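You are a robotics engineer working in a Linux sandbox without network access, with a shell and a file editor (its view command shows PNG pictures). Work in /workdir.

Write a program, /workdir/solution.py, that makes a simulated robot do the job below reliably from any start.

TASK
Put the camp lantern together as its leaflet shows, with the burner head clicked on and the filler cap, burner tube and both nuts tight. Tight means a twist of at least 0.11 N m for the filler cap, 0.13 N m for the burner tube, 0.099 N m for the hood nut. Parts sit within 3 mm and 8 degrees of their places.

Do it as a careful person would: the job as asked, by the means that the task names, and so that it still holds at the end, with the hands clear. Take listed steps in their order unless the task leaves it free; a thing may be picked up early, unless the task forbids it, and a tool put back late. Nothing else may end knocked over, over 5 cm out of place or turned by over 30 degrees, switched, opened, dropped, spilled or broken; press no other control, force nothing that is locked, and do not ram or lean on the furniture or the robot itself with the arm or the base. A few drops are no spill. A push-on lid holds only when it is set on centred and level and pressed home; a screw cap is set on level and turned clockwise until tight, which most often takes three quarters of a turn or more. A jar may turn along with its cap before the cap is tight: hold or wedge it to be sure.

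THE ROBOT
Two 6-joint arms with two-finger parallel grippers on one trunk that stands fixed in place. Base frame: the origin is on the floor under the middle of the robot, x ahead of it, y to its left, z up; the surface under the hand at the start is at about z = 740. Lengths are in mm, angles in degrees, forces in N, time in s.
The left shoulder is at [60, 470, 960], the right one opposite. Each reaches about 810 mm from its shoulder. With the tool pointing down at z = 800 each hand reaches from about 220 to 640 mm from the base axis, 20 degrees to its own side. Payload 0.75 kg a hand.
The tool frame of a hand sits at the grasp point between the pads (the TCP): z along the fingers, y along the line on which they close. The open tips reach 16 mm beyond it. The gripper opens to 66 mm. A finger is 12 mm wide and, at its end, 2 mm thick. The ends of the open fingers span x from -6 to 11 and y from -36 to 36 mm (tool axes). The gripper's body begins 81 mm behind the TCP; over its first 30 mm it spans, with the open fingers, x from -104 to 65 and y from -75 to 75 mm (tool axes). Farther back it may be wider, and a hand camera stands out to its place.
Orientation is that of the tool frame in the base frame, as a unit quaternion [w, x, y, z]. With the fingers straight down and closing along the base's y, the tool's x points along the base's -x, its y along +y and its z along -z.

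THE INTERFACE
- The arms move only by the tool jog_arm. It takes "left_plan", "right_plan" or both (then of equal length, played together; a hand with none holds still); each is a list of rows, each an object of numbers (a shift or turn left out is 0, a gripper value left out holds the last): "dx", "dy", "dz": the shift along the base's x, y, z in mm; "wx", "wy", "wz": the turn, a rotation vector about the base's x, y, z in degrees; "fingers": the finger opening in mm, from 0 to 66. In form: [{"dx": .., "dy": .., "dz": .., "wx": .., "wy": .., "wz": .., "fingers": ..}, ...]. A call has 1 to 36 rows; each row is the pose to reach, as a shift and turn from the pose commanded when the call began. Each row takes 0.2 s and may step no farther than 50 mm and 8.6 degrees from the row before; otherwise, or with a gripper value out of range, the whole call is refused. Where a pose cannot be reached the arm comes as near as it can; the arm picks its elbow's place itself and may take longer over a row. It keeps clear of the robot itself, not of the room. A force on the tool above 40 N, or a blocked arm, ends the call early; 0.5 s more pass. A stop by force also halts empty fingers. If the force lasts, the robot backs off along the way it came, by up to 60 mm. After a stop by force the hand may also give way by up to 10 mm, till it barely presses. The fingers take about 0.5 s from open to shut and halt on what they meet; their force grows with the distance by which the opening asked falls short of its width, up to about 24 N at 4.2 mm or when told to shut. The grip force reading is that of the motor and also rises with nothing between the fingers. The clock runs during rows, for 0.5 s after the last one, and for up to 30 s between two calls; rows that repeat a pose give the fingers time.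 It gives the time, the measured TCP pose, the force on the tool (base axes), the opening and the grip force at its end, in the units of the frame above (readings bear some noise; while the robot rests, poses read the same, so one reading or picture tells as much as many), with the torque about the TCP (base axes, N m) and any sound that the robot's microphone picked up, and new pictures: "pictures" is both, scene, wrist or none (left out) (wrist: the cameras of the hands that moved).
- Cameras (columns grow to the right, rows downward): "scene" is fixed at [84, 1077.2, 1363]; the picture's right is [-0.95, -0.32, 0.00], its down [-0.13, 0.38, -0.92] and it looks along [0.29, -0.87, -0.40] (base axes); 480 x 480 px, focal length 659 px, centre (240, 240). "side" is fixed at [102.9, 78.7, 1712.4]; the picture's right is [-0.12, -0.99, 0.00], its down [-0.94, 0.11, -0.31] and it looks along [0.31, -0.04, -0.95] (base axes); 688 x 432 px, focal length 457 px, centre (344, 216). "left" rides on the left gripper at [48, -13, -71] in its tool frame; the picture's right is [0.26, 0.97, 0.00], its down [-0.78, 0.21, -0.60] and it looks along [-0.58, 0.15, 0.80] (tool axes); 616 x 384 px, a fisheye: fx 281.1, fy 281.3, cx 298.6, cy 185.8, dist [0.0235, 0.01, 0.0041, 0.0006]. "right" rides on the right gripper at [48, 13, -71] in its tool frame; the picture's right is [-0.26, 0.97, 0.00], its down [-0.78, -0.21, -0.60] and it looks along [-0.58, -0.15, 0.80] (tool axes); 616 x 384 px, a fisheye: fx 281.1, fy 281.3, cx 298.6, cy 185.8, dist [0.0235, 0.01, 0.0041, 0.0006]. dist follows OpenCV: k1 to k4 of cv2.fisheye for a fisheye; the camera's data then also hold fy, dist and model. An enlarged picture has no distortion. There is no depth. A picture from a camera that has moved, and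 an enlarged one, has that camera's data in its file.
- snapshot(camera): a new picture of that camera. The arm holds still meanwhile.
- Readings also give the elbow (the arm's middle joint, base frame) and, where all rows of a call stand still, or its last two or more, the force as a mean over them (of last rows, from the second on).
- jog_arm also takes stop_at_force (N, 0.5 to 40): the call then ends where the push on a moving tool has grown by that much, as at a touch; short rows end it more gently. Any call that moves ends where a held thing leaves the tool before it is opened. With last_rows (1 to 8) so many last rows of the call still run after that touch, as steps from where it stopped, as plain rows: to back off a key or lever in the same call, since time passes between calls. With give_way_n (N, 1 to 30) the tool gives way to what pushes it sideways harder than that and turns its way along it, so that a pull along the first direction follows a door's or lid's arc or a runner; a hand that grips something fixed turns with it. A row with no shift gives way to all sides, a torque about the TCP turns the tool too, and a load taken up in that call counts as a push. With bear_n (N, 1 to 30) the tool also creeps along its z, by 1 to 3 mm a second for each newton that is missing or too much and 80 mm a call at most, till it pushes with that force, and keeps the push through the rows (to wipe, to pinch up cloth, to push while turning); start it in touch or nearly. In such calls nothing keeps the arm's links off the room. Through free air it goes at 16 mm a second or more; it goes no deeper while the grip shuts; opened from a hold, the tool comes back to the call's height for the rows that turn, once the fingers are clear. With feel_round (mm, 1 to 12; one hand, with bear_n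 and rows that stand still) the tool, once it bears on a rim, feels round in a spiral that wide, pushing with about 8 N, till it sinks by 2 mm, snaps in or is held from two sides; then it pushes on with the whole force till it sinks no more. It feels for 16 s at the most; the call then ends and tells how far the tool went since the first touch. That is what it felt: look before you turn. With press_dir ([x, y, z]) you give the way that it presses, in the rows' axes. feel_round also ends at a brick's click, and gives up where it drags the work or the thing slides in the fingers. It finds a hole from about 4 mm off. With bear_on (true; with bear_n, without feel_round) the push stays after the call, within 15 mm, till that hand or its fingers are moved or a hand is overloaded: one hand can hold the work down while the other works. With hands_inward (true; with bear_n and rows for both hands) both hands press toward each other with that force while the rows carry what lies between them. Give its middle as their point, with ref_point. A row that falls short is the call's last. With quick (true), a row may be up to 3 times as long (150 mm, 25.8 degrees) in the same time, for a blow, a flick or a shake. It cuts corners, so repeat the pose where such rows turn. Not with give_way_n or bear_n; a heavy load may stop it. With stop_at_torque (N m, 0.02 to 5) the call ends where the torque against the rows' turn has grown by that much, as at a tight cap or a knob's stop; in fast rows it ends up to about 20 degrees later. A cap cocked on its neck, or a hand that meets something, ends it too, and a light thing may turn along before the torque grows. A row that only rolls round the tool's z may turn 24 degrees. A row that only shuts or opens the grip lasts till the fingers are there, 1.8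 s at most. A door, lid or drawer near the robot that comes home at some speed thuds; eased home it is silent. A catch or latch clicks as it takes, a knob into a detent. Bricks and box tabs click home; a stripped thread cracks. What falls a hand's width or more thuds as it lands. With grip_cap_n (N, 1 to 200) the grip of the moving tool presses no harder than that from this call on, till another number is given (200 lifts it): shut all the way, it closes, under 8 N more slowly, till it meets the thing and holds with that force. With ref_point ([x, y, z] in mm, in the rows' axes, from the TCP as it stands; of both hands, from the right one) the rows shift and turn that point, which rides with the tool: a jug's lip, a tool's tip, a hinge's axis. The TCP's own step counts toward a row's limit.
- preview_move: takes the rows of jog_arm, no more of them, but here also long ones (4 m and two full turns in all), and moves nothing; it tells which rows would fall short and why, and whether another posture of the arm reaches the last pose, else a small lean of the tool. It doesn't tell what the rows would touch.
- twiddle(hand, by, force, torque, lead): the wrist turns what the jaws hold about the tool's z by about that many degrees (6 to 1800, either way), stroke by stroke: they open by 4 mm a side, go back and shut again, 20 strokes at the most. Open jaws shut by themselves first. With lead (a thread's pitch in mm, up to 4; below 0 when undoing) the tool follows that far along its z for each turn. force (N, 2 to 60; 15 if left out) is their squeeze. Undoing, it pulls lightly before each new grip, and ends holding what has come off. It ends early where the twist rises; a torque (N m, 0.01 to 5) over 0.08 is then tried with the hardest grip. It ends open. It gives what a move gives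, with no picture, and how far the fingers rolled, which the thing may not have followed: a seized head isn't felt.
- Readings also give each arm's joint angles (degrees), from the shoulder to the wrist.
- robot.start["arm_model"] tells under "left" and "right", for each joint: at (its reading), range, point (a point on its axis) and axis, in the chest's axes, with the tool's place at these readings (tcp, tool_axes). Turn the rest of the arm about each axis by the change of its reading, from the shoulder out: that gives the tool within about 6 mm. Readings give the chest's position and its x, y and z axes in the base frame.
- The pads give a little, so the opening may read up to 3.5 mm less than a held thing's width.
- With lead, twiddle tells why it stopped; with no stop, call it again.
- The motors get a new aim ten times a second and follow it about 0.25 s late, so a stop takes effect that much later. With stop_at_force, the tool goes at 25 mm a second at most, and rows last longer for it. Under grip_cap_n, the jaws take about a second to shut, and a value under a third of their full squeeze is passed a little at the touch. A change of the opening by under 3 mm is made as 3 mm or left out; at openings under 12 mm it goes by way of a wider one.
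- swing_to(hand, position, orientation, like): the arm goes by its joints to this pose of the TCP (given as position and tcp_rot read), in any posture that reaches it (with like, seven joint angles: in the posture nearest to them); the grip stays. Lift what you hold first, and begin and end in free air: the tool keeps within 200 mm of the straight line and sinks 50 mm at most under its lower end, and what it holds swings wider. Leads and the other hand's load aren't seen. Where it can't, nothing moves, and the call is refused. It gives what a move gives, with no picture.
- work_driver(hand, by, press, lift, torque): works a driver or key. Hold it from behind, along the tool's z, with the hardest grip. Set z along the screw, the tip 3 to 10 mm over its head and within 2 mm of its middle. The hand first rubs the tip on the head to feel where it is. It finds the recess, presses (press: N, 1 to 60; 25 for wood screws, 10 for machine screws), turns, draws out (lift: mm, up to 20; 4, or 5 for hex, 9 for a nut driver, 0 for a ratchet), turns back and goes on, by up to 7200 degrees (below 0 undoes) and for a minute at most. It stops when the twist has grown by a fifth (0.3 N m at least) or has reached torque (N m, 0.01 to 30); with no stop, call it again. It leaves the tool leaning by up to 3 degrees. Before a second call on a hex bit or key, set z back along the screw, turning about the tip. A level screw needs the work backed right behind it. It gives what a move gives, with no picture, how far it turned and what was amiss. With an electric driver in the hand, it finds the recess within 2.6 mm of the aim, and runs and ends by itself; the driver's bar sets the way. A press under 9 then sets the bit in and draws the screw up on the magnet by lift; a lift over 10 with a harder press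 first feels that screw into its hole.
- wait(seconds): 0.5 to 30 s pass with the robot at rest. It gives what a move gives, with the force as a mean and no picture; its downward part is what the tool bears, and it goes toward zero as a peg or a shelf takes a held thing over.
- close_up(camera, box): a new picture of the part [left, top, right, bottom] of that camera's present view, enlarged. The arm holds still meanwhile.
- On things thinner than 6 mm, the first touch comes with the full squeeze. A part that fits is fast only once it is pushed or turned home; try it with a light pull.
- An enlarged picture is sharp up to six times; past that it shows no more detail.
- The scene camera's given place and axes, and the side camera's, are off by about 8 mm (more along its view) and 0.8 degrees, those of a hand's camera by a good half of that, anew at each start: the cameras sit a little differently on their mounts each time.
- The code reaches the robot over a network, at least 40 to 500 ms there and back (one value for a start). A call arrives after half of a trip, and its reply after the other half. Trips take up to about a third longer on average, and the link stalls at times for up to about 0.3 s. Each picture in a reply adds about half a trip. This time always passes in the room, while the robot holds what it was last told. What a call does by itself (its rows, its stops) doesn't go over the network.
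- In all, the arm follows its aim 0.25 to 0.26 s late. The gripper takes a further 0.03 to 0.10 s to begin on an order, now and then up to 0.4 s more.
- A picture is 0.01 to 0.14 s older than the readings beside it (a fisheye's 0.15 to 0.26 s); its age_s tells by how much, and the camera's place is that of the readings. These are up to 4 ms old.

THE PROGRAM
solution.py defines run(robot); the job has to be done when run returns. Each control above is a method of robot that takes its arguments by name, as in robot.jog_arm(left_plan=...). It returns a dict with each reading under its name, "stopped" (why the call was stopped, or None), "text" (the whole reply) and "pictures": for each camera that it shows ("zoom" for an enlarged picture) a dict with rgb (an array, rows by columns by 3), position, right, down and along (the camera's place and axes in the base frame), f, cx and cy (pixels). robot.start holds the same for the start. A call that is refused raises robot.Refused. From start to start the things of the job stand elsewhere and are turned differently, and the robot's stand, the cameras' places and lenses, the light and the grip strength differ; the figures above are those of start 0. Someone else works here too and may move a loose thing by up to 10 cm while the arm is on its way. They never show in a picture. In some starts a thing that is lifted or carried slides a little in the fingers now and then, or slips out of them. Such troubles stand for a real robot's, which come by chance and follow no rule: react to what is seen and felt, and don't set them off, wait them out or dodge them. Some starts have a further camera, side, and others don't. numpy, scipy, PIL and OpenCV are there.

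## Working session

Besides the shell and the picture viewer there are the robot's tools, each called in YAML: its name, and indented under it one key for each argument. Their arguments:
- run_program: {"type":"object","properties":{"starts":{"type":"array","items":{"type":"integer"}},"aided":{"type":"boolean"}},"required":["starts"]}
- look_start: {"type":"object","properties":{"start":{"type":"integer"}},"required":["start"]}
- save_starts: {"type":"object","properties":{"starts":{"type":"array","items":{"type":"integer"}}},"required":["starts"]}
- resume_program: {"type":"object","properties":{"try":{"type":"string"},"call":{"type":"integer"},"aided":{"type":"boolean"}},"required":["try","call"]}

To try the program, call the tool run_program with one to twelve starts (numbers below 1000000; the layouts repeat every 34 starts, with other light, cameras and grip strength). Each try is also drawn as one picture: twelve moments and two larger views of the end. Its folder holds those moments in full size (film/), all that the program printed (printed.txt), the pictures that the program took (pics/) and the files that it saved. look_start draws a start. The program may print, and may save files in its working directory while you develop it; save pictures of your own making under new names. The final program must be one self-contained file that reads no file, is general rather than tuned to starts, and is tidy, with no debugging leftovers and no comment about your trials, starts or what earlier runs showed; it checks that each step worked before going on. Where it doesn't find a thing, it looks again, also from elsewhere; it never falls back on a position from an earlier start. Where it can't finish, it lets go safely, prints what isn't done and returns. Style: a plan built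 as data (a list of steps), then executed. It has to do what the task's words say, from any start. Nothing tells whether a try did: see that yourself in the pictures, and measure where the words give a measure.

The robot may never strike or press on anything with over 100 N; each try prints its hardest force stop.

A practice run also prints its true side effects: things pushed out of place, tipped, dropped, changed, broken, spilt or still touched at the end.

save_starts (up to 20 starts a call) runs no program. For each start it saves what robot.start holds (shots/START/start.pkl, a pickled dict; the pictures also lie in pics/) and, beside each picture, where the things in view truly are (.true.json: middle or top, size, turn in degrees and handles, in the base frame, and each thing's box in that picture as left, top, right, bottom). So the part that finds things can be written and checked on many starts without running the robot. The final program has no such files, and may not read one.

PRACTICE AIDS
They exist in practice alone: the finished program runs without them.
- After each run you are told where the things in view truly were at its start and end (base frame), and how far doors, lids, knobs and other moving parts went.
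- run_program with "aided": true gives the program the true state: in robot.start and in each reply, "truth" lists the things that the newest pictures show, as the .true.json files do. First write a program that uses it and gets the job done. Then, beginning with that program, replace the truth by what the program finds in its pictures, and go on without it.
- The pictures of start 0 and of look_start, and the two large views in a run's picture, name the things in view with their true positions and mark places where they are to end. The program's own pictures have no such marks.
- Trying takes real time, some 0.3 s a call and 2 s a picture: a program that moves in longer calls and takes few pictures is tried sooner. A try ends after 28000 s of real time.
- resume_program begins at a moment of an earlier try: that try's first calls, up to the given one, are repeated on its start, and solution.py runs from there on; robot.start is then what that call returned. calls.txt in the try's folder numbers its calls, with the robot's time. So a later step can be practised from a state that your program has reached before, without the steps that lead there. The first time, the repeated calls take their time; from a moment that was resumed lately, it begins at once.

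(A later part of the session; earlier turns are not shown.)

run_program:
  starts: [150,151,152,153,154,155,156,157,158,159]
  aided: true

```text
start 150: the program ran to its end; ended at 891 s after 531 calls; force stops 0; side effects: none; picture: runs/043_start150/film.png
truly, at the start (base frame, mm): pump plunger middle [400.0, 256.0, 770.0], turned -100.0 degrees; slotted collar middle [601.0, 236.0, 754.0], turned -72.0 degrees; lantern frame middle [388.0, -80.0, 782.0], turned -105.0 degrees; hard mantle middle [641.0, 59.0, 754.0], turned -118.0 degrees; glass globe middle [507.0, -261.0, 774.0], turned -96.0 degrees; lantern hood middle [597.0, -151.0, 748.0], turned -102.0 degrees; filler cap middle [389.0, 199.0, 774.0], turned -100.0 degrees; burner tube middle [379.0, 142.0, 781.0], turned -100.0 degrees; burner head middle [454.0, 128.0, 774.0], turned -100.0 degrees; hood nut middle [474.0, 242.0, 777.0], turned -100.0 degrees; hood nut middle [464.0, 185.0, 777.0], turned -100.0 degrees; drilled parts block middle [427.0, 192.0, 757.0], turned -100.0 degrees; lantern tank middle [523.0, 0.0, 789.0], turned -90.0 degrees; friction plate middle [460.0, -438.0, 754.0], turned -76.0 degrees
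truly, at the end (base frame, mm): pump plunger middle [400.0, 256.0, 770.0], turned -100.0 degrees; slotted collar middle [599.0, 232.0, 754.0], turned -13.0 degrees; lantern frame middle [388.0, -80.0, 782.0], turned -121.0 degrees; hard mantle middle [283.0, 177.0, 754.0], turned 139.0 degrees; glass globe middle [281.0, 283.0, 774.0], turned -29.0 degrees; lantern hood middle [594.0, -154.0, 748.0], turned -135.0 degrees; filler cap middle [389.0, 199.0, 774.0], turned -100.0 degrees; burner tube middle [379.0, 142.0, 781.0], turned -100.0 degrees; burner head middle [452.0, 125.0, 774.0], turned -97.0 degrees; hood nut middle [474.0, 242.0, 777.0], turned -100.0 degrees; hood nut middle [464.0, 185.0, 777.0], turned -100.0 degrees; friction plate middle [460.0, -438.0, 754.0], turned -76.0 degrees; long plate rest middle [460.0, -510.0, 746.0], turned -90.0 degrees; drilled parts block middle [427.0, 192.0, 757.0], turned -100.0 degrees; friction plate middle [460.0, -582.0, 754.0], turned -90.0 degrees; lantern tank middle [300.0, 48.0, 789.0], turned -109.0 degrees
drop mantle: injected drop
drop collar: injected drop
drop frame: injected drop
drop globe: injected drop
drop hood: injected drop

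start 151: the program ran to its end; ended at 959 s after 536 calls; force stops 0; side effects: none; picture: runs/043_start151/film.png
truly, at the start (base frame, mm): pump plunger middle [364.0, 236.0, 770.0], turned -80.0 degrees; slotted collar middle [556.0, 171.0, 754.0], turned -111.0 degrees; lantern frame middle [397.0, -134.0, 782.0], turned -68.0 degrees; hard mantle middle [660.0, 49.0, 754.0], turned -104.0 degrees; glass globe middle [586.0, -302.0, 774.0], turned -97.0 degrees; lantern hood middle [544.0, -180.0, 748.0], turned -82.0 degrees; filler cap middle [374.0, 179.0, 774.0], turned -80.0 degrees; burner tube middle [384.0, 122.0, 781.0], turned -80.0 degrees; burner head middle [459.0, 135.0, 774.0], turned -80.0 degrees; hood nut middle [439.0, 249.0, 777.0], turned -80.0 degrees; hood nut middle [449.0, 192.0, 777.0], turned -80.0 degrees; drilled parts block middle [411.0, 186.0, 757.0], turned -80.0 degrees; lantern tank middle [523.0, 0.0, 789.0], turned -90.0 degrees; friction plate middle [460.0, -438.0, 754.0], turned -76.0 degrees
truly, at the end (base frame, mm): pump plunger middle [364.0, 236.0, 770.0], turned -80.0 degrees; slotted collar middle [556.0, 172.0, 754.0], turned 153.0 degrees; lantern frame middle [397.0, -135.0, 782.0], turned -104.0 degrees; hard mantle middle [531.0, 301.0, 754.0], turned 117.0 degrees; glass globe middle [587.0, -302.0, 774.0], turned 171.0 degrees; lantern hood middle [544.0, -179.0, 748.0], turned -103.0 degrees; filler cap middle [374.0, 179.0, 774.0], turned -80.0 degrees; burner tube middle [384.0, 122.0, 781.0], turned -80.0 degrees; burner head middle [459.0, 135.0, 774.0], turned -80.0 degrees; hood nut middle [439.0, 249.0, 777.0], turned -80.0 degrees; hood nut middle [449.0, 192.0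, 777.0], turned -80.0 degrees; friction plate middle [460.0, -438.0, 754.0], turned -76.0 degrees; long plate rest middle [460.0, -510.0, 746.0], turned -90.0 degrees; drilled parts block middle [411.0, 186.0, 757.0], turned -80.0 degrees; friction plate middle [460.0, -582.0, 754.0], turned -90.0 degrees; lantern tank middle [287.0, 40.0, 789.0], turned -110.0 degrees
drop hood: injected drop
drop frame: injected drop
drop collar: injected drop
drop mantle: injected drop
drop globe: injected drop

start 152: the program ran to its end; ended at 1923 s after 945 calls; force stops 0; side effects: none; picture: runs/043_start152/film.png
truly, at the start (base frame, mm): pump plunger middle [420.0, 240.0, 770.0], turned -85.0 degrees; slotted collar middle [601.0, 252.0, 754.0], turned -98.0 degrees; lantern frame middle [360.0, -82.0, 782.0], turned -50.0 degrees; hard mantle middle [587.0, 175.0, 754.0], turned -79.0 degrees; glass globe middle [454.0, -204.0, 774.0], turned -119.0 degrees; lantern hood middle [588.0, -207.0, 748.0], turned -85.0 degrees; filler cap middle [425.0, 182.0, 774.0], turned -85.0 degrees; burner tube middle [431.0, 125.0, 781.0], turned -85.0 degrees; burner head middle [506.0, 132.0, 774.0], turned -85.0 degrees; hood nut middle [495.0, 247.0, 777.0], turned -85.0 degrees; hood nut middle [501.0, 189.0, 777.0], turned -85.0 degrees; lantern tank middle [523.0, 0.0, 789.0], turned -90.0 degrees; drilled parts block middle [463.0, 186.0, 757.0], turned -85.0 degrees
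truly, at the end (base frame, mm): pump plunger middle [420.0, 240.0, 770.0], turned -85.0 degrees; slotted collar middle [608.0, 249.0, 754.0], turned -37.0 degrees; lantern frame middle [355.0, -74.0, 782.0], turned -101.0 degrees; hard mantle middle [587.0, 175.0, 754.0], turned -79.0 degrees; glass globe middle [287.0, 195.0, 768.0], turned -8.0 degrees; lantern hood middle [587.0, -207.0, 748.0], turned -90.0 degrees; filler cap middle [425.0, 182.0, 774.0], turned -85.0 degrees; burner tube middle [431.0, 125.0, 781.0], turned -85.0 degrees; burner head middle [508.0, 131.0, 774.0], turned -84.0 degrees; hood nut middle [495.0, 247.0, 777.0], turned -85.0 degrees; hood nut middle [501.0, 190.0, 777.0], turned -85.0 degrees; friction plate middle [460.0, -438.0, 754.0], turned -76.0 degrees; long plate rest middle [460.0, -510.0, 746.0], turned -90.0 degrees; drilled parts block middle [463.0, 186.0, 757.0], turned -85.0 degrees; friction plate middle [460.0, -582.0, 754.0], turned -90.0 degrees; lantern tank middle [310.0, 49.0, 789.0], turned -109.0 degrees
drop collar: injected drop
drop hood: injected drop
drop frame: injected drop
drop globe: injected drop
drop globe: the globe is not where it was
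drop globe: cannot find the globe
drop globe: the globe is not where it was
drop globe: cannot find the globe
drop globe: the globe has moved

start 153: the program ran to its end; ended at 1201 s after 633 calls; force stops 0; side effects: none; picture: runs/043_start153/film.png
truly, at the start (base frame, mm): pump plunger middle [425.0, 250.0, 770.0], turned -77.0 degrees; slotted collar middle [684.0, 218.0, 754.0], turned -105.0 degrees; lantern frame middle [390.0, -27.0, 782.0], turned -82.0 degrees; hard mantle middle [630.0, 56.0, 754.0], turned -62.0 degrees; glass globe middle [479.0, -242.0, 774.0], turned -87.0 degrees; lantern hood middle [609.0, -130.0, 748.0], turned -95.0 degrees; filler cap middle [438.0, 194.0, 774.0], turned -77.0 degrees; burner tube middle [450.0, 137.0, 781.0], turned -77.0 degrees; burner head middle [525.0, 154.0, 774.0], turned -77.0 degrees; hood nut middle [499.0, 267.0, 777.0], turned -77.0 degrees; hood nut middle [512.0, 210.0, 777.0], turned -77.0 degrees; lantern tank middle [523.0, 0.0, 789.0], turned -90.0 degrees; drilled parts block middle [475.0, 202.0, 757.0], turned -77.0 degrees; friction plate middle [460.0, -438.0, 754.0], turned -76.0 degrees
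truly, at the end (base frame, mm): 
slide the tank within reach: out of reach
drop hood: injected drop
drop collar: injected drop
drop mantle: injected drop
drop mantle: out of reach
drop mantle: out of reach
drop mantle: out of reach
drop mantle: out of reach
drop mantle: out of reach
drop frame: injected drop
drop globe: injected drop

start 154: the program ran to its end; ended at 1290 s after 730 calls; force stops 0; side effects: none; picture: runs/043_start154/film.png
truly, at the start (base frame, mm): pump plunger middle [380.0, 242.0, 770.0], turned -99.0 degrees; slotted collar middle [581.0, 289.0, 754.0], turned -67.0 degrees; lantern frame middle [441.0, -91.0, 782.0], turned -103.0 degrees; hard mantle middle [691.0, 158.0, 754.0], turned -60.0 degrees; glass globe middle [624.0, -249.0, 774.0], turned -64.0 degrees; lantern hood middle [590.0, -97.0, 748.0], turned -64.0 degrees; filler cap middle [371.0, 185.0, 774.0], turned -99.0 degrees; burner tube middle [362.0, 127.0, 781.0], turned -99.0 degrees; burner head middle [437.0, 115.0, 774.0], turned -99.0 degrees; hood nut middle [455.0, 230.0, 777.0], turned -99.0 degrees; hood nut middle [446.0, 172.0, 777.0], turned -99.0 degrees; drilled parts block middle [408.0, 179.0, 757.0], turned -99.0 degrees; lantern tank middle [573.0, 50.0, 789.0], turned -90.0 degrees; friction plate middle [510.0, -388.0, 754.0], turned -76.0 degrees
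truly, at the end (base frame, mm): 
drop hood: injected drop
drop mantle: injected drop
drop mantle: out of reach
drop frame: injected drop
drop collar: injected drop
drop globe: injected drop

start 155: the program ran to its end; ended at 3657 s after 1037 calls; force stops 0; side effects: none; picture: runs/043_start155/film.png
truly, at the start (base frame, mm): pump plunger middle [372.0, 196.0, 770.0], turned -89.0 degrees; slotted collar middle [588.0, 244.0, 754.0], turned -84.0 degrees; lantern frame middle [411.0, -118.0, 782.0], turned -62.0 degrees; hard mantle middle [640.0, 172.0, 754.0], turned -56.0 degrees; glass globe middle [556.0, -136.0, 774.0], turned -111.0 degrees; lantern hood middle [665.0, -200.0, 748.0], turned -101.0 degrees; filler cap middle [373.0, 138.0, 774.0], turned -89.0 degrees; burner tube middle [375.0, 80.0, 781.0], turned -89.0 degrees; burner head middle [451.0, 81.0, 774.0], turned -89.0 degrees; hood nut middle [448.0, 197.0, 777.0], turned -89.0 degrees; hood nut middle [449.0, 139.0, 777.0], turned -89.0 degrees; drilled parts block middle [411.0, 138.0, 757.0], turned -89.0 degrees; lantern tank middle [573.0, 0.0, 789.0], turned -90.0 degrees; friction plate middle [510.0, -438.0, 754.0], turned -76.0 degrees
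truly, at the end (base frame, mm): pump plunger middle [372.0, 196.0, 770.0], turned -89.0 degrees; slotted collar middle [588.0, 244.0, 754.0], turned -84.0 degrees; lantern frame middle [412.0, -198.0, 782.0], turned -120.0 degrees; hard mantle middle [640.0, 172.0, 754.0], turned -56.0 degrees; glass globe middle [564.0, -143.0, 774.0], turned -110.0 degrees; lantern hood middle [518.0, -130.0, 787.0], turned -80.0 degrees; filler cap middle [373.0, 138.0, 774.0], turned -89.0 degrees; burner tube middle [375.0, 80.0, 781.0], turned -89.0 degrees; burner head middle [451.0, 81.0, 774.0], turned -89.0 degrees; hood nut middle [448.0, 197.0, 777.0], turned -89.0 degrees; hood nut middle [449.0, 139.0, 777.0], turned -89.0 degrees; friction plate middle [510.0, -438.0, 754.0], turned -76.0 degrees; long plate rest middle [510.0, -510.0, 746.0], turned -90.0 degrees; drilled parts block middle [411.0, 138.0, 757.0], turned -89.0 degrees; friction plate middle [510.0, -582.0, 754.0], turned -90.0 degrees; lantern tank middle [293.0, -3.0, 789.0], turned -111.0 degrees
drop frame: injected drop
drop hood: injected drop
drop hood: cannot find the hood
drop hood: cannot find the hood
drop hood: cannot find the hood
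drop hood: cannot find the hood
drop hood: cannot find the hood

start 156: the program ran to its end; ended at 1079 s after 612 calls; force stops 0; side effects: none; picture: runs/043_start156/film.png
truly, at the start (base frame, mm): pump plunger middle [374.0, 217.0, 770.0], turned -63.0 degrees; slotted collar middle [613.0, 192.0, 754.0], turned -84.0 degrees; lantern frame middle [338.0, -15.0, 782.0], turned -97.0 degrees; hard mantle middle [620.0, 122.0, 754.0], turned -71.0 degrees; glass globe middle [502.0, -227.0, 774.0], turned -70.0 degrees; lantern hood middle [611.0, -157.0, 748.0], turned -96.0 degrees; filler cap middle [401.0, 166.0, 774.0], turned -63.0 degrees; burner tube middle [427.0, 114.0, 781.0], turned -63.0 degrees; burner head middle [495.0, 149.0, 774.0], turned -63.0 degrees; hood nut middle [442.0, 252.0, 777.0], turned -63.0 degrees; hood nut middle [468.0, 201.0, 777.0], turned -63.0 degrees; lantern tank middle [523.0, 0.0, 789.0], turned -90.0 degrees; drilled parts block middle [434.0, 183.0, 757.0], turned -63.0 degrees; friction plate middle [460.0, -438.0, 754.0], turned -76.0 degrees
truly, at the end (base frame, mm): pump plunger middle [374.0, 217.0, 770.0], turned -63.0 degrees; slotted collar middle [554.0, 285.0, 754.0], turned -114.0 degrees; lantern frame middle [290.0, -141.0, 782.0], turned -152.0 degrees; hard mantle middle [617.0, 123.0, 754.0], turned -59.0 degrees; glass globe middle [593.0, -250.0, 774.0], turned -83.0 degrees; lantern hood middle [461.0, -216.0, 748.0], turned -135.0 degrees; filler cap middle [401.0, 166.0, 774.0], turned -63.0 degrees; burner tube middle [427.0, 114.0, 781.0], turned -63.0 degrees; burner head middle [495.0, 149.0, 774.0], turned -63.0 degrees; hood nut middle [442.0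, 252.0, 777.0], turned -63.0 degrees; hood nut middle [468.0, 201.0, 777.0], turned -63.0 degrees; friction plate middle [460.0, -438.0, 754.0], turned -76.0 degrees; long plate rest middle [460.0, -510.0, 746.0], turned -90.0 degrees; drilled parts block middle [434.0, 183.0, 757.0], turned -63.0 degrees; friction plate middle [460.0, -582.0, 754.0], turned -90.0 degrees; lantern tank middle [307.0, 48.0, 789.0], turned -110.0 degrees
drop globe: the globe is not where it was
drop globe: injected drop
drop globe: the globe is not where it was
drop collar: injected drop
drop frame: injected drop
drop mantle: injected drop
drop hood: injected drop

start 157: the program ran to its end; ended at 872 s after 550 calls; force stops 0; side effects: none; picture: runs/043_start157/film.png
truly, at the start (base frame, mm): pump plunger middle [511.0, 297.0, 770.0], turned -92.0 degrees; slotted collar middle [711.0, 246.0, 754.0], turned -87.0 degrees; lantern frame middle [440.0, -88.0, 782.0], turned -111.0 degrees; hard mantle middle [666.0, 184.0, 754.0], turned -110.0 degrees; glass globe middle [596.0, -250.0, 774.0], turned -91.0 degrees; lantern hood middle [614.0, -104.0, 748.0], turned -73.0 degrees; filler cap middle [509.0, 239.0, 774.0], turned -92.0 degrees; burner tube middle [507.0, 181.0, 781.0], turned -92.0 degrees; burner head middle [583.0, 178.0, 774.0], turned -92.0 degrees; hood nut middle [587.0, 294.0, 777.0], turned -92.0 degrees; hood nut middle [585.0, 236.0, 777.0], turned -92.0 degrees; drilled parts block middle [547.0, 237.0, 757.0], turned -92.0 degrees; lantern tank middle [573.0, 50.0, 789.0], turned -90.0 degrees; friction plate middle [510.0, -388.0, 754.0], turned -76.0 degrees
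truly, at the end (base frame, mm): pump plunger middle [511.0, 297.0, 770.0], turned -92.0 degrees; slotted collar middle [386.0, 247.0, 754.0], turned 133.0 degrees; lantern frame middle [435.0, -87.0, 782.0], turned -121.0 degrees; hard mantle middle [666.0, 186.0, 754.0], turned -4.0 degrees; glass globe middle [596.0, -251.0, 774.0], turned 6.0 degrees; lantern hood middle [617.0, -102.0, 748.0], turned -88.0 degrees; filler cap middle [509.0, 239.0, 774.0], turned -92.0 degrees; burner tube middle [507.0, 181.0, 781.0], turned -92.0 degrees; burner head middle [583.0, 178.0, 774.0], turned -92.0 degrees; hood nut middle [587.0, 294.0, 777.0], turned -92.0 degrees; hood nut middle [585.0, 236.0, 777.0], turned -92.0 degrees; friction plate middle [510.0, -388.0, 754.0], turned -76.0 degrees; long plate rest middle [510.0, -460.0, 746.0], turned -90.0 degrees; friction plate middle [510.0, -532.0, 754.0], turned -90.0 degrees; drilled parts block middle [547.0, 237.0, 757.0], turned -92.0 degrees; lantern tank middle [283.0, 45.0, 789.0], turned -111.0 degrees
drop mantle: injected drop
drop hood: injected drop
drop globe: injected drop
drop frame: injected drop
drop collar: injected drop

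start 158: the program ran to its end; ended at 2013 s after 981 calls; force stops 0; side effects: none; picture: runs/043_start158/film.png
truly, at the start (base frame, mm): pump plunger middle [406.0, 304.0, 770.0], turned -89.0 degrees; slotted collar middle [628.0, 247.0, 754.0], turned -96.0 degrees; lantern frame middle [366.0, -59.0, 782.0], turned -75.0 degrees; hard mantle middle [560.0, 218.0, 754.0], turned -87.0 degrees; glass globe middle [496.0, -169.0, 774.0], turned -108.0 degrees; lantern hood middle [611.0, -110.0, 748.0], turned -83.0 degrees; filler cap middle [407.0, 246.0, 774.0], turned -89.0 degrees; burner tube middle [408.0, 188.0, 781.0], turned -89.0 degrees; burner head middle [484.0, 190.0, 774.0], turned -89.0 degrees; hood nut middle [482.0, 306.0, 777.0], turned -89.0 degrees; hood nut middle [483.0, 248.0, 777.0], turned -89.0 degrees; lantern tank middle [523.0, 50.0, 789.0], turned -90.0 degrees; drilled parts block middle [445.0, 247.0, 757.0], turned -89.0 degrees; friction plate middle [460.0, -388.0, 754.0], turned -76.0 degrees
truly, at the end (base frame, mm): pump plunger middle [406.0, 304.0, 770.0], turned -89.0 degrees; slotted collar middle [291.0, 202.0, 754.0], turned -118.0 degrees; lantern frame middle [360.0, -63.0, 782.0], turned -125.0 degrees; hard mantle middle [556.0, 218.0, 754.0], turned -81.0 degrees; glass globe middle [368.0, -64.0, 777.0], turned -129.0 degrees; lantern hood middle [611.0, -110.0, 748.0], turned -83.0 degrees; filler cap middle [407.0, 246.0, 774.0], turned -89.0 degrees; burner tube middle [408.0, 188.0, 781.0], turned -89.0 degrees; burner head middle [484.0, 190.0, 774.0], turned -89.0 degrees; hood nut middle [482.0, 306.0, 777.0], turned -89.0 degrees; hood nut middle [483.0, 248.0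, 777.0], turned -89.0 degrees; friction plate middle [460.0, -388.0, 754.0], turned -76.0 degrees; long plate rest middle [460.0, -460.0, 746.0], turned -90.0 degrees; drilled parts block middle [445.0, 247.0, 757.0], turned -89.0 degrees; friction plate middle [460.0, -532.0, 754.0], turned -90.0 degrees; lantern tank middle [281.0, 59.0, 789.0], turned -110.0 degrees
drop frame: injected drop
drop collar: injected drop
drop globe: injected drop
drop globe: no hand can take the globe to its seat
drop globe: cannot find the globe
drop globe: no hand can take the globe to its seat
drop globe: the globe is not where it was
drop globe: cannot find the globe

start 159: the program ran to its end; ended at 1122 s after 564 calls; force stops 0; side effects: none; picture: runs/043_start159/film.png
truly, at the start (base frame, mm): pump plunger middle [482.0, 226.0, 770.0], turned -89.0 degrees; slotted collar middle [668.0, 239.0, 754.0], turned -80.0 degrees; lantern frame middle [480.0, -137.0, 782.0], turned -71.0 degrees; hard mantle middle [668.0, 116.0, 754.0], turned -68.0 degrees; glass globe middle [591.0, -295.0, 774.0], turned -62.0 degrees; lantern hood middle [621.0, -148.0, 748.0], turned -96.0 degrees; filler cap middle [483.0, 168.0, 774.0], turned -89.0 degrees; burner tube middle [484.0, 110.0, 781.0], turned -89.0 degrees; burner head middle [560.0, 112.0, 774.0], turned -89.0 degrees; hood nut middle [558.0, 228.0, 777.0], turned -89.0 degrees; hood nut middle [559.0, 170.0, 777.0], turned -89.0 degrees; lantern tank middle [523.0, 0.0, 789.0], turned -90.0 degrees; drilled parts block middle [521.0, 169.0, 757.0], turned -89.0 degrees; friction plate middle [460.0, -438.0, 754.0], turned -76.0 degrees
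truly, at the end (base frame, mm): pump plunger middle [482.0, 226.0, 770.0], turned -89.0 degrees; slotted collar middle [367.0, 230.0, 754.0], turned -78.0 degrees; lantern frame middle [479.0, -137.0, 782.0], turned -121.0 degrees; hard mantle middle [392.0, 142.0, 754.0], turned 114.0 degrees; glass globe middle [580.0, -299.0, 774.0], turned -1.0 degrees; lantern hood middle [620.0, -146.0, 748.0], turned -120.0 degrees; filler cap middle [483.0, 168.0, 774.0], turned -89.0 degrees; burner tube middle [484.0, 110.0, 781.0], turned -89.0 degrees; burner head middle [560.0, 112.0, 774.0], turned -89.0 degrees; hood nut middle [558.0, 228.0, 777.0], turned -89.0 degrees; hood nut middle [559.0, 170.0, 777.0], turned -89.0 degrees; friction plate middle [460.0, -438.0, 754.0], turned -76.0 degrees; long plate rest middle [460.0, -510.0, 746.0], turned -90.0 degrees; friction plate middle [460.0, -582.0, 754.0], turned -90.0 degrees; lantern tank middle [297.0, 50.0, 789.0], turned -109.0 degrees; drilled parts block middle [521.0, 169.0, 757.0], turned -89.0 degrees
drop globe: injected drop
drop collar: injected drop
drop mantle: injected drop
drop mantle: no hand can take the mantle to its seat
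drop frame: injected drop
drop hood: injected drop
drop hood: the hood is not where it was
```

```bash
cd /workdir; for s in 150 151 152 153 154 155 156 157 158 159; do echo == $s; grep -E "DROP|RECOVERED|GAVE UP|Traceback" runs/043_start$s/out.txt | cut -c1-200; done
```

```text
== 150
[128 202s] DROP mantle [602.61  48.33 816.63] [([626.0, 157.0, 754.0], 0)]
[156 244s] RECOVERED mantle
[193 304s] DROP collar [438.6  114.89 842.79] [([447.0, 113.0, 782.0], 5)]
[223 353s] RECOVERED collar
[263 418s] DROP frame [390.95 -72.54 815.46] [([405.0, -88.0, 782.0], 0)]
[290 464s] RECOVERED frame
[326 522s] DROP globe [ 433.74 -178.09  828.37] [([486.0, -110.0, 769.0], 90)]
[431 706s] RECOVERED globe
[475 784s] DROP hood [469.32 -91.36 879.85] [([473.0, -96.0, 750.0], 2), ([474.0, 242.0, 777.0], 0), ([464.0, 185.0, 777.0], 0)]
[510 857s] RECOVERED hood
== 151
[120 205s] DROP hood [ 509.02 -157.76  866.49] [([509.0, -158.0, 748.0], 0), ([439.0, 249.0, 777.0], 0), ([449.0, 192.0, 777.0], 0)]
[151 266s] RECOVERED hood
[192 331s] DROP frame [ 400.35 -120.98  846.8 ] [([387.0, -114.0, 782.0], 0)]
[218 380s] RECOVERED frame
[260 451s] DROP collar [447.89 109.53 803.79] [([485.0, 24.0, 754.0], 180)]
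[308 545s] RECOVERED collar
[344 603s] DROP mantle [548.18  32.4  826.87] [([462.0, 90.0, 754.0], 155)]
[377 658s] RECOVERED mantle
[412 726s] DROP globe [ 445.5  -146.65  857.11] [([478.0, -205.0, 769.0], 90)]
[516 923s] RECOVERED globe
== 152
[130 222s] DROP collar [466.28 148.22 874.65] [([478.0, 150.0, 783.0], 3)]
[157 266s] RECOVERED collar
[199 337s] DROP hood [ 520.19 -165.32  869.74] [([523.0, -174.0, 748.0], 0), ([495.0, 247.0, 777.0], 0), ([501.0, 189.0, 777.0], 0)]
[231 396s] RECOVERED hood
[265 455s] DROP frame [334.02 -64.75 861.65] [([320.0, -102.0, 782.0], 0)]
[291 506s] RECOVERED frame
[327 566s] DROP globe [ 429.39 -159.82  841.57] [([512.0, 61.0, 769.0], 90)]
[942 1913s] GAVE UP globe
== 153
[160 280s] DROP hood [457.43 -31.56 848.62] [([461.0, -29.0, 753.0], 6), ([499.0, 267.0, 777.0], 0), ([512.0, 210.0, 777.0], 0)]
[204 377s] RECOVERED hood
[244 448s] DROP collar [534.55 164.77 860.82] [([537.0, 161.0, 782.0], 5)]
[272 497s] RECOVERED collar
[309 558s] DROP mantle [483.62  62.05 805.1 ] [([362.0, 74.0, 752.0], 90)]
[410 771s] GAVE UP mantle
[437 818s] DROP frame [384.95 -10.76 853.54] [([422.0, -6.0, 782.0], 0)]
[481 916s] RECOVERED frame
[520 982s] DROP globe [ 445.22 -158.83  835.02] [([400.0, -252.0, 769.0], 90)]
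[613 1167s] RECOVERED globe
== 154
[160 264s] DROP hood [505.84 -52.26 843.15] [([519.0, -27.0, 748.0], 0), ([455.0, 230.0, 777.0], 0), ([446.0, 172.0, 777.0], 0)]
[193 327s] RECOVERED hood
[234 397s] DROP mantle [637.31 154.99 818.32] [([684.0, 255.0, 752.0], 90)]
[385 664s] RECOVERED mantle
[425 729s] DROP frame [ 378.35 -110.89  840.6 ] [([378.0, -130.0, 782.0], 0)]
[451 778s] RECOVERED frame
[489 844s] DROP collar [506.55 202.22 807.63] [([504.0, 194.0, 754.0], 0)]
[520 895s] RECOVERED collar
[560 964s] DROP globe [ 490.52 -179.15  827.72] [([471.0, -301.0, 769.0], 90)]
[711 1254s] RECOVERED globe
== 155
[178 360s] DROP frame [ 387.55 -154.39  876.67] [([358.0, -132.0, 782.0], 0)]
[206 424s] RECOVERED frame
[244 502s] DROP hood [ 490.02 -103.86  859.23] [([518.0, -130.0, 787.0], 70), ([448.0, 197.0, 777.0], 0), ([449.0, 139.0, 777.0], 0)]
[1034 3638s] GAVE UP hood
== 156
[201 337s] DROP globe [ 547.7  -178.63  806.43] [([562.0, -166.0, 776.0], 5)]
[332 594s] RECOVERED globe
[372 660s] DROP collar [586.73 168.75 845.7 ] [([540.0, 196.0, 754.0], 0)]
[398 703s] RECOVERED collar
[435 765s] DROP frame [ 272.8  -118.57  846.24] [([299.0, -120.0, 782.0], 0)]
[463 815s] RECOVERED frame
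[498 879s] DROP mantle [609.76 122.26 846.73] [([529.0, 49.0, 754.0], 0)]
[524 920s] RECOVERED mantle
[561 984s] DROP hood [445.65 -39.3  820.49] [([453.0, -49.0, 748.0], 0), ([442.0, 252.0, 777.0], 0), ([468.0, 201.0, 777.0], 0)]
[593 1046s] RECOVERED hood
== 157
[140 206s] DROP mantle [558.56 133.32 834.39] [([639.0, 122.0, 754.0], 0)]
[168 246s] RECOVERED mantle
[208 307s] DROP hood [543.78 -77.57 862.16] [([546.0, -77.0, 748.0], 0), ([587.0, 294.0, 777.0], 0), ([585.0, 236.0, 777.0], 0)]
[240 370s] RECOVERED hood
[281 429s] DROP globe [ 482.69 -123.42  847.79] [([559.0, -122.0, 771.0], 87)]
[392 615s] RECOVERED globe
[430 674s] DROP frame [452.85 -61.96 817.21] [([428.0, -49.0, 782.0], 0)]
[466 733s] RECOVERED frame
[504 795s] DROP collar [589.78 191.64 873.9 ] [([578.0, 185.0, 781.0], 0)]
[532 838s] RECOVERED collar
== 158
[155 283s] DROP frame [347.81 -49.32 834.56] [([335.0, -33.0, 782.0], 0)]
[185 338s] RECOVERED frame
[226 409s] DROP collar [587.28 234.68 816.43] [([550.0, 227.0, 754.0], 0)]
[252 452s] RECOVERED collar
[294 524s] DROP globe [ 456.22 -100.7   847.04] [([368.0, -64.0, 777.0], 91)]
[978 2002s] GAVE UP globe
== 159
[124 237s] DROP globe [ 514.54 -218.5   838.2 ] [([559.0, -126.0, 769.0], 90)]
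[223 444s] RECOVERED globe
[263 522s] DROP collar [482.54 137.27 872.1 ] [([477.0, 141.0, 802.0], 22)]
[292 580s] RECOVERED collar
[331 649s] DROP mantle [594.79 104.02 801.63] [([629.0, 118.0, 754.0], 180)]
[378 738s] RECOVERED mantle
[420 823s] DROP frame [444.82 -99.65 858.6 ] [([413.0, -118.0, 782.0], 0)]
[446 877s] RECOVERED frame
[485 951s] DROP hood [ 574.46 -122.89  829.63] [([571.0, -121.0, 748.0], 0), ([558.0, 228.0, 777.0], 0), ([559.0, 170.0, 777.0], 0)]
[539 1076s] RECOVERED hood
```

```bash
cd /workdir; cat src/a_head.py src/f_search.py src/g_scene.py
```

```text
"""Puts the camp lantern together as its leaflet shows.

Every part is found by fitting the edges of its shape to the hand cameras'
pictures.  The tank is first slid to where both hands reach it from above;
then each part is taken, measured in the fingers, lined up with its seat,
set down and checked.  Lengths are in mm; poses are 4 x 4 matrices.
"""
import copy
import itertools
from dataclasses import dataclass
from functools import lru_cache

import cv2
import numpy as np
from scipy.sparse import coo_matrix, csgraph
from scipy.spatial import ConvexHull, cKDTree
from scipy.spatial.transform import Rotation


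# ---------------------------------------------------------------- geometry

def pose(shift=(0, 0, 0), turn=(0, 0, 0)):
    """The pose with this shift and this rotation vector (degrees)."""
    T = np.eye(4)
    T[:3, :3] = Rotation.from_rotvec(np.array(turn, float), degrees=True).as_matrix()
    T[:3, 3] = shift
    return T


def spin(axis, degrees):
    """The rotation matrix about y or z."""
    c, s = np.cos(np.radians(degrees)), np.sin(np.radians(degrees))
    return np.array([[c, 0, s], [0, 1, 0], [-s, 0, c]] if axis == "y"
                    else [[c, -s, 0], [s, c, 0], [0, 0, 1]])


def inv(T):
    U = np.eye(4)
    U[:3, :3] = T[:3, :3].T
    U[:3, 3] = -T[:3, :3].T @ T[:3, 3]
    return U


def apply(T, points):
    return np.asarray(points, float) @ T[:3, :3].T + T[:3, 3]


def turn_of(T):
    """The rotation vector of a pose, in degrees."""
    return Rotation.from_matrix(T[:3, :3]).as_rotvec(degrees=True)


def tilt_of(T):
    return np.degrees(np.arccos(np.clip(T[2, 2], -1, 1)))


def lies(T):
    """Whether a thing at this pose is on its side."""
    return 45 < tilt_of(T) < 135


def yaw_of(T):
    """Of a thing that lies, the way that its axis points."""
    return np.degrees(np.arctan2(T[1, 2], T[0, 2]) if lies(T) else np.arctan2(-T[0, 1], T[1, 1]))


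def upright(point, yaw=0.0):
    return pose(point, (0, 0, yaw))


def flat(T, height=740.0):
    """The upright pose at this height that is nearest to a pose."""
    return upright((*T[:2, 3], height), yaw_of(T))


def wrap(angle, period=360.0):
    return (angle + period / 2) % period - period / 2


def norm(v):
    return np.linalg.norm(v, axis=-1)


def unit(v):
    v = np.asarray(v, float)
    return v / np.maximum(norm(v), 1e-12)[..., None]


# ------------------------------------------------------ searching the table

# Tints against the table's (log brightness, red to green, blue to green), and their range.
GREEN = (-0.7, -0.67, 0.02), (0.4, 0.15, 0.15)
GREY = (-0.15, -0.15, 0.3), (0.4, 0.09, 0.1)
BLACK = (-0.7, -0.2, 0.42), (0.5, 0.1, 0.14)
BRASS = (-0.3, 0.1, -0.85), (0.9, 0.2, 0.35)
WHITE = (0.35, -0.17, 0.33), (0.3, 0.09, 0.1)
SHADE = (-0.9, -0.03, 0.06), (0.3, 0.1, 0.15)
HAZE = (0.08, -0.14, 0.22), (0.25, 0.08, 0.08)

# The height and radius of each thing's patch as seen from above, and its tint.
LOOKS = {"tank": (45, 54, GREEN), "hood": (3, 47, GREEN), "frame": (4, 42, GREY),
         "collar": (24, 25, SHADE), "mantle": (15, 12, WHITE), "globe": (34, 30, HAZE),
         "cap": (11, 12, BRASS), "tube": (12, 9, BRASS), "head": (7, 12, BLACK),
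         "plunger": (44, 9, BLACK), "nut": (16, 8, GREY)}


class Chart:
    """A wide picture laid out on a level plane, without the things that are known."""

    CELL = 2.5
    XY = np.stack(np.meshgrid(np.arange(130, 800, CELL), np.arange(-440, 440, CELL)), -1)

    def __init__(self, view, height, known):
        points = np.dstack([self.XY, np.full(self.XY.shape[:2], height)])
        pixels = view.project(points)
        covered = np.zeros(view.rgb.shape[:2], np.uint8)
        for skin in known:
            cv2.fillConvexPoly(covered, cv2.convexHull(view.project(skin).astype(np.int32)), 1)
        self.seen = (view.holds(pixels) & (norm((pixels - view.centre) / view.f) < 1.08)
                     & (view.colours(pixels, covered)[..., 0] == 0))
        for screen in view.screens:
            self.seen[self.seen] = ~screen.hides(points[self.seen], view.eye)
        logs = view.colours(pixels, np.log(view.rgb.astype(np.float32) + 6))
        r, g, b = np.moveaxis(logs, -1, 0)
        self.tints = np.dstack([(r + g + b) / 3, r - g, b - g])
        self.wood = self.seen & (r - b > 0.3) & (r - g > 0.05) & (g > 3.8)
        self.tints -= np.median(self.tints[self.wood], 0) if self.wood.any() else 0

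    def mean(self, values, inner, outer, side=0):
        """The mean of what is seen in a ring round each place, or in its half to one side."""
        n = int(outer / self.CELL) + 1
        way = (np.arange(-n, n + 1) + 1j * np.arange(-n, n + 1)[:, None]) * self.CELL
        ring = ((abs(way) >= inner) & (abs(way) < outer) & ((way * side).real >= 0))
        return cv2.filter2D((values * self.seen).astype(np.float32), -1,
                            (ring / ring.sum()).astype(np.float32), borderType=cv2.BORDER_CONSTANT)

    def patches(self, radius, colour):
        """How much each place looks like a round patch of this colour with wood all round,
        or at least stands out from what is round it."""
        ring = radius + 6, 1.3 * radius + 14
        like = np.exp(-0.5 * (((self.tints - colour[0]) / colour[1]) ** 2).sum(-1))
        bare = np.min([(self.mean(self.wood * (1 - like), *ring, side) + 0.04)
                       / (self.mean(1, *ring, side) + 0.1) for side in (1, -1, 1j, -1j)], 0)
        inside, outside = self.mean(1, 0, radius), self.mean(1, *ring) + 1e-3
        contrast, clutter = 0, 0
        for tint in np.moveaxis(self.tints / (0.35, 0.07, 0.12), -1, 0):
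            ground = self.mean(tint, *ring) / outside
            clutter += self.mean(tint ** 2, *ring) / outside - ground ** 2
            contrast += (self.mean(tint ** 2, 0, radius) - 2 * ground * self.mean(tint, 0, radius)
                         + ground ** 2 * inside)
        return (self.mean(like, 0, radius) * bare
                + 0.5 * outside * contrast / (contrast + 2 * clutter + 4))


def candidates(view, members, known, count=4):
    """The likeliest places and yaws in a wide picture for a group of things,
    given as their names and their places in the group."""
    patches = []
    for name, at in members.items():
        height, radius, colour = LOOKS[kind_of(name)]
        patches.append((Chart(view, TABLE + at[2] + height, known).patches(radius, colour), at))
    yaws = np.arange(0, 360, 5 if len(members) > 1 else 360)
    scores = [np.mean([np.roll(score, np.rint(-spin("z", yaw) @ at / Chart.CELL)[:2].astype(int), (1, 0))
                       for score, at in patches], 0) for yaw in yaws]
    score, best = np.max(scores, 0), np.argmax(scores, 0)
    for _ in range(count):
        k = np.unravel_index(score.argmax(), score.shape)
        if score[k] > 0.2:
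            yield np.array([*Chart.XY[k], TABLE]), yaws[best[k]]
        score[norm(Chart.XY - Chart.XY[k]) < radius + 12] = 0


# ------------------------------------------------------- room for the hands

SWINGS = {"tank": 180, "block": 180, "frame": 90, "hood": 90}     # of the things that aren't round
LEANS = np.array([0, 10, 20, 30, 35, 40, 45, 50, 55])
TRUNK = 115.0       # how far the robot's own front stands out


@lru_cache(None)
def bulk(side, gap):
    """The hand as convex solids: two finger tips, two fingers, and its body."""
    middle = box((11.5, -9), (1, 10), (0,))
    tips = box((8.3, -2.1), (0, 2), (16.3,)) + middle
    rest = middle + box((21, -24), (6, 25), (-40,)) + box((29, -29), (6, 28), (-55, -81))
    y = -13 if side == "left" else 13
    body = [box((-32, 32), (-75, 75), (-81, -111)), box((-104, -32), (-32, 32), (-85, -140)),
            box((40, 66), (y - 14, y + 14), (-66, -111)), box((-45, 45), (-45, 45), (-111, -230))]
    return [Hull(c, plain=True) for c in both_fingers(tips, gap) + both_fingers(rest, gap) + body]


def gap_to(hull, points):
    return (points @ hull.planes[:, :3].T + hull.planes[:, 3]).max(1).min(initial=99)


class Scene:
    """Where the things are: loose, on the tank or on the block.  The hands keep in front
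    of back, as the leaflet stands behind the things."""

    def __init__(self):
        self.loose, self.built, self.last, self.back = {}, {}, {}, 600.0
        self.propped = set()    # parts that have fallen and lean on something
        self.doubted = []       # places where a search has taken something else for a part
        self.pegged = {name: pose(at) for name, at in ON_BLOCK.items()}

    def on(self, base, name):
        return np.eye(4) if name == base else {**self.built, **self.pegged}[name]

    def at(self, name):
        base = "tank" if name in self.built else "block" if name in self.pegged else name
        return self.loose[base] @ self.on(base, name)

    def seat(self, name):
        """The place on the tank where a part belongs."""
        part = PARTS[name]
        return (flat(self.built["frame"], 0) if part.framed else np.eye(4)) @ pose(part.seat)

    def put(self, name, at):
        if name in self.built:
            self.built[name] = inv(self.loose["tank"]) @ at
        elif name in self.pegged:
            self.pegged[name] = inv(self.loose["block"]) @ at
        else:
            self.loose[name] = at

    def remove(self, name):
        if name in self.names():
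            self.last[name] = self.at(name)
        for places in self.loose, self.built, self.pegged:
            places.pop(name, None)
        self.propped.discard(name)

    def names(self, *without):
        pegged = self.pegged if "block" in self.loose else ()
        return [name for name in [*self.loose, *self.built, *pegged] if name not in without]

    def placed(self, name):
        return Placed(shape_of(name), self.at(name))

    def points(self, *without):
        return np.vstack([apply(self.at(name), skin_of(name)) for name in self.names(*without)])

    def taken(self, eye, point, names):
        """Whether what is seen at a point is one of these things, or is not what it seems."""
        known = [(apply(self.at(name), middle_of(name)), max(LOOKS[kind_of(name)][1], 13))
                 for name in names] + [(place, 25) for place in self.doubted]
        return any(norm((middle - point)[:2]) < radius
                   or radius < 26 and norm(np.cross(middle - eye, unit(point - eye))) < 12
                   for middle, radius in known)

    def haunts(self, name):
        """The poses at which a thing is sought first."""
        if name in self.loose or name in self.last:
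            yield self.loose.get(name, self.last.get(name))
        if name in ON_BLOCK:
            yield self.at("block") @ pose(ON_BLOCK[name])

    def postures(self, name, fallen, eye, point, yaw):
        """The poses that a thing may have that is seen in line with a point of the table."""
        if name not in PARTS or name == "tank":
            return [upright(point, yaw)]
        points = [point]
        if "block" in self.loose:
            raised = point + (eye - point) * BLOCK[2] / (eye[2] - TABLE)
            if (abs(apply(inv(self.at("block")), raised)) < np.add(BLOCK, 20)).all():
                points.append(raised)
        tilts = (0, *PARTS[name].tumbles) if fallen else (0,)
        return [resting(name, p, yaw, tilt) for p in points for tilt in tilts]

    def clearance(self, side, tool, gap, points, load=None):
        """How far the hand and its load keep from the points, the table, the back and
        the robot's trunk."""
        near = apply(inv(tool), points[norm(points - apply(tool, (0, 0, -70))) < 190])
        hulls, least = bulk(side, round(gap)) + ([load] if load else []), 40.0
        for k, hull in enumerate(hulls):
            x, _, z = apply(tool, hull.corners).T
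            gap = min(gap_to(hull, near), z.min() - TABLE, x.min() - TRUNK,
                      (self.back + 0.5 * (z - TABLE) - x).min())
            least = min(least, gap + (9 if k < 2 else 0))
        return least


def grip_pose(name, heading, lean):
    """The tool's pose in the frame of a part that stands."""
    tool = pointing((0, 0, 0), heading, lean)
    tool[:3, 3] = -apply(tool, (3.1 * lean / 50, 0, 16.2 - 3 * lean / 50))
    tool[2, 3] += PARTS[name].tips - apply(tool, (8.1, 0, 16.2))[2]
    return tool


def side_grip(name, heading, lean, roll):
    """The tool's pose in the frame of a part that has fallen over.  The finger tips keep
    off the table, whether the part lies on its side or stands on the end they point to."""
    part, tool = PARTS[name], pointing((0, 0, 0), heading, lean, roll)
    cos, sin = abs(tool[2, 2]), np.sin(np.radians(lean))
    depth = min(part.width / 2 - 2.5 - 5 * cos, 7) / sin
    height = length_of(name) / 2 if endwise(tool) else part.waist
    margin = 2.5 + depth * cos + 5 * sin
    if cos > 0.5:
        height = max(height, margin) if lean < 90 else min(height, length_of(name) - margin)
    tool[:3, 3] = (0, 0, height) - apply(tool, (3.1, 0, 16.2 - depth))
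    return tool


def endwise(grip):
    return abs(grip[2, 1]) > 0.7


def width_of(name, grip):
    return length_of(name) if endwise(grip) else PARTS[name].width


def opening(name, grip, by=16):
    return min(width_of(name, grip) + by, 66)


def lean_of(tool):
    return 180 - tilt_of(tool)


def grips_on(name, at):
    """The grips that may be tried on a part at this pose."""
    if tilt_of(at) <= 45:
        across = PARTS[name].across
        return [grip_pose(name, heading, lean) for lean in LEANS for heading in
                (np.r_[across, np.add(across, 180)] if across else range(0, 360, 5 + 5 * (lean < 35)))]
    if not lies(at):
        return [side_grip(name, heading, lean, roll) for heading in range(0, 360, 15)
                for lean in (130, 135, 140) for roll in (0, 180)]
    down = np.degrees(np.arctan2(-at[2, 1], -at[2, 0]))
    return ([side_grip(name, down, lean, roll)
             for lean in (40, 45, 50, 70, 90, 110, 130) for roll in (0, 180)]
            + [side_grip(name, down + aside, 90, roll) for aside in (-45, -25, 0, 25, 45)
               for roll in (-90, 90) if length_of(name) < 55])


def sort_of(name, grip):
    """What grips have in common that differ only by a turn of a round part."""
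    return tuple((grip if name in SWINGS else grip[2]).round(2).flat)


def hover_of(name):
    """The height on the tank from which a part comes straight down onto its seat."""
    return max(PARTS[name].gates[0], 92 * (PARTS[name].seat[1] == 0)) + 22


def merit(scene, hand, tools, gap, points, own=None):
    """How well a hand fits at all of these poses; below 0 it does not."""
    angles = [hand.angles(tool) for tool in tools]
    room = min(hand.links.room(q) for q in angles)
    if room < 0:
        return room - 50
    clear = min(scene.clearance(hand.side, tool, gap, points) for tool in tools)
    if own is not None:
        clear = min(clear, *(gap_to(hull, own) + 4 for hull in bulk(hand.side, round(gap))[2:]))
    if clear < 3:
        return clear - 3
    return (10 + min(clear, 16) + 0.6 * min(room, 16) - 2 * max(3 - room, 0)
            - abs(angles[0][3]) / 20 - abs(angles[0][5]) / 90)


def ways_to_take(scene, hand, name, lean=180):
    """(merit, grip) for the grips up to this lean that the hand can take, the best first."""
    at, points, ways = scene.at(name), scene.points(name), []
    for grip in grips_on(name, at):
        if lean_of(grip) < lean + 0.1:
            tools = [at @ grip @ pose((0, 0, -back)) for back in (0, 20, 40)]
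            tools.append(pose((0, 0, 35 if name in scene.pegged else 5)) @ at @ grip)
            value = merit(scene, hand, tools, opening(name, grip), points,
                          apply(inv(grip), skin_of(name)))
            if value > 0:
                ways.append((value - 0.12 * lean_of(tools[0]) - 3 * endwise(grip), grip))
    return sorted(ways, key=lambda way: -way[0])


def best_of_each_sort(name, ways):
    firsts = {}
    for value, grip in ways:
        firsts.setdefault(sort_of(name, grip), (value, grip))
    return list(firsts.values())


def ways_to_seat(scene, hand, name, grip):
    """(merit, pose on the tank) for the ways in which a part in this grip can be set on."""
    part, tank, points = PARTS[name], scene.at("tank"), scene.points(name)
    rises = np.linspace(0, hover_of(name) - part.seat[2], 3)
    yaws = (0, 180) if part.keyed else range(0, 360, 10)
    for yaw in np.array([-90, 90]) - yaw_of(grip) if part.thread else yaws:
        seat = scene.seat(name) @ pose(turn=(0, 0, yaw))
        tools = [pose((0, 0, z)) @ tank @ seat @ grip for z in rises]
        value = merit(scene, hand, tools, opening(name, grip, 8), points)
        if part.thread:
            value -= 2 * max(abs(hand.angles(tools[0])[5]) + part.thread.stroke - 160, 0)
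        yield value, seat


def best_grip(scene, hands, name):
    """The hand, and its grip, that can both take a part and set it on; else None.
    A part that has fallen over is to be stood up first, if it can stand."""
    best, part = (0, None), PARTS[name]
    if part.stands and tilt_of(scene.at(name)) > 45:
        return None
    for hand in hands:
        for value, grip in best_of_each_sort(name, ways_to_take(scene, hand, name, part.lean)):
            seating = max(v for v, _ in ways_to_seat(scene, hand, name, grip))
            if seating > 0 and value + seating > best[0]:
                best = value + seating, (hand, grip)
    return best[1]


# -------------------------------------------------------- a way for the tank

FRONT, LEFT = 225.0, 315.0      # nothing is put nearer to the robot, or farther left


class Floor:
    """A grid over the part of the table where the things lie."""

    def __init__(self):
        self.xy = np.stack(np.meshgrid(np.arange(250, 700, 5.0), np.arange(-290, 320, 5.0)), -1)

    def distance(self, points, shift=(0, 0)):
        """From each cell to the nearest of these points."""
        return cKDTree(points[:, :2]).query(self.xy + shift)[0] if len(points) else self.xy[..., 0]

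    def tank_room(self, points, yaws):
        knobs = [self.distance(points, spin("z", yaw)[:2, 0] * -63) - 14 for yaw in yaws]
        return np.min([self.distance(points) - 59, *knobs], 0)

    def ways(self, start, toll):
        """The cost of the cheapest way to each cell, and the cell before it on that way."""
        index = np.arange(toll.size).reshape(toll.shape)[2:-2, 2:-2].ravel()
        steps = [(a, b) for a in range(-2, 3) for b in range(-2, 3) if np.gcd(a, b) == 1]
        ends = np.concatenate([index + a * toll.shape[1] + b for a, b in steps])
        begins = np.tile(index, len(steps))
        length = np.repeat([5 * np.hypot(*step) for step in steps], len(index))
        graph = coo_matrix((length * (toll.flat[begins] + toll.flat[ends]) / 2, (begins, ends)),
                           (toll.size,) * 2)
        return csgraph.dijkstra(graph, indices=norm(self.xy - start).argmin(),
                                return_predecessors=True)


def tank_way(scene, left, right):
    """The way along which to slide the tank, its yaw at the end, and the parts in that way."""
    floor, tank, plans = Floor(), scene.at("tank"), []
    movable = scene.names("tank", "block", *ON_BLOCK)
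    for yaw in (-20.0, -55.0):
        yaws = np.linspace(yaw_of(tank), yaw, 3)
        points = scene.points("tank", *movable)
        fixed, last = floor.tank_room(points, yaws[:2]), floor.tank_room(points, yaws)
        rooms = {n: floor.tank_room(apply(scene.at(n), skin_of(n)), yaws) for n in movable}
        toll = 0.3 + np.maximum(18 - fixed, 0) ** 2 / 100 + 100 * (fixed < 0)
        toll += sum(np.clip(16 - room, 0, 10) / 12 for room in rooms.values())
        cost, before = floor.ways(tank[:2, 3], toll)
        port = spin("z", yaw)[:2, 1] * PORT
        far = np.max([norm(floor.xy + s * port - left.links.shoulder[:2]) for s in (-1, 1)], 0)
        other = norm(floor.xy - right.links.shoulder[:2])
        cost = (cost.reshape(toll.shape) + 2 * abs(yaw - yaw_of(tank))
                + 2 * np.maximum(far - 520, 0) + 40 * np.maximum(far - 555, 0)
                + 2 * np.clip(other - 570, 0, 150) + 20 * np.maximum(15 - last, 0)
                + 1000 * ((floor.xy[..., 0] < FRONT + 60) | (floor.xy[..., 1] > LEFT - 60))
                + sum(4 * np.clip(35 - room, 0, 25) for room in rooms.values())
                + sum(4 * np.maximum(125 - norm(floor.xy - scene.at(n)[:2, 3]), 0)
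                      for n in ("tube", "head", "nut 1", "nut 2")))
        cells = [cost.argmin()]
        while before[cells[-1]] >= 0:
            cells.append(before[cells[-1]])
        blocking = [n for n, room in rooms.items() if room.flat[cells[0]] < 15
                    or room.flat[cells].min() < min(7, room.flat[cells[-1]] - 3)]
        plans.append((cost.min(), floor.xy.reshape(-1, 2)[cells[::-1]], yaw, blocking))
    return min(plans, key=lambda plan: plan[0])[1:]


def free_spots(scene, hands, name, way=()):
    """Places near these hands where a part can be put aside, the best first."""
    floor, radius = Floor(), max(norm(skin_of(name)[:, :2]).max(), length_of(name) / 2)
    room = floor.distance(scene.points(name)) - radius
    if len(way):
        room = np.minimum(room, floor.distance(np.array(way)) - radius - 72)
    worth = 3 * np.minimum(room, 60) - 0.1 * norm(floor.xy - scene.at(name)[:2, 3])
    for hand in hands:
        worth -= np.maximum(abs(norm(floor.xy - hand.links.shoulder[:2]) - 430) - 40, 0)
    worth[(room < 15) | (floor.xy[..., 0] < FRONT + radius + 10)
          | (floor.xy[..., 1] > LEFT - radius)] = -np.inf
    for _ in range(8):
        k = np.unravel_index(worth.argmax(), worth.shape)
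        if np.isfinite(worth[k]):
            yield np.array([*floor.xy[k], TABLE])
        worth[norm(floor.xy - floor.xy[k]) < 35] = -np.inf


def ways_to_move(scene, hand, name, spots, tilt=0):
    """(grip, new pose) for carrying a part to the spots and leaving it there at a tilt:
    at each spot the best way to stand it, or the best for each direction to lay it."""
    takes, points = best_of_each_sort(name, ways_to_take(scene, hand, name)), scene.points(name)
    takes = [take for take in takes if abs(lean_of(take[1]) - tilt) < 56][:8]
    for spot in spots if takes else ():
        ways = []
        for yaw in range(0, 360, 20):
            for value, grip in takes:
                under = np.degrees(np.arctan2(grip[1, 2], grip[0, 2])) if tilt else 0
                at = resting(name, spot, yaw, tilt) @ pose(turn=(0, 0, -under))
                tools = [pose((0, 0, z)) @ at @ grip for z in (0, 35)]
                fits = merit(scene, hand, tools, opening(name, grip), points)
                ways += [(value + fits, yaw * (tilt > 0), grip, at)] if fits > 14 else []
        ways.sort(key=lambda way: -way[0])
        for k, (_, direction, grip, at) in enumerate(ways):
            if all(direction != way[1] for way in ways[:k]):
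                yield grip, at


def nearest_first(scene, hands, name):
    return sorted(hands, key=lambda hand: norm(hand.links.shoulder - scene.at(name)[:3, 3]))


def next_move(scene, hands, name, count):
    """(hand, grip, new pose) of the first of so many moves after which a part can be
    taken to its seat; else None."""
    part, trial = PARTS[name], copy.deepcopy(scene)
    trial.remove(name)
    fallen = tilt_of(scene.at(name)) > 45
    tilt = part.tumbles[0] if fallen and count > 1 or not part.stands else 0
    for hand in nearest_first(scene, hands, name):
        spots = free_spots(scene, {hand, hands[0]}, name)
        for grip, at in ways_to_move(scene, hand, name, spots, tilt):
            trial.put(name, at)
            if next_move(trial, hands, name, count - 1) if count > 1 else best_grip(trial, hands, name):
                return hand, grip, at
    return None
```

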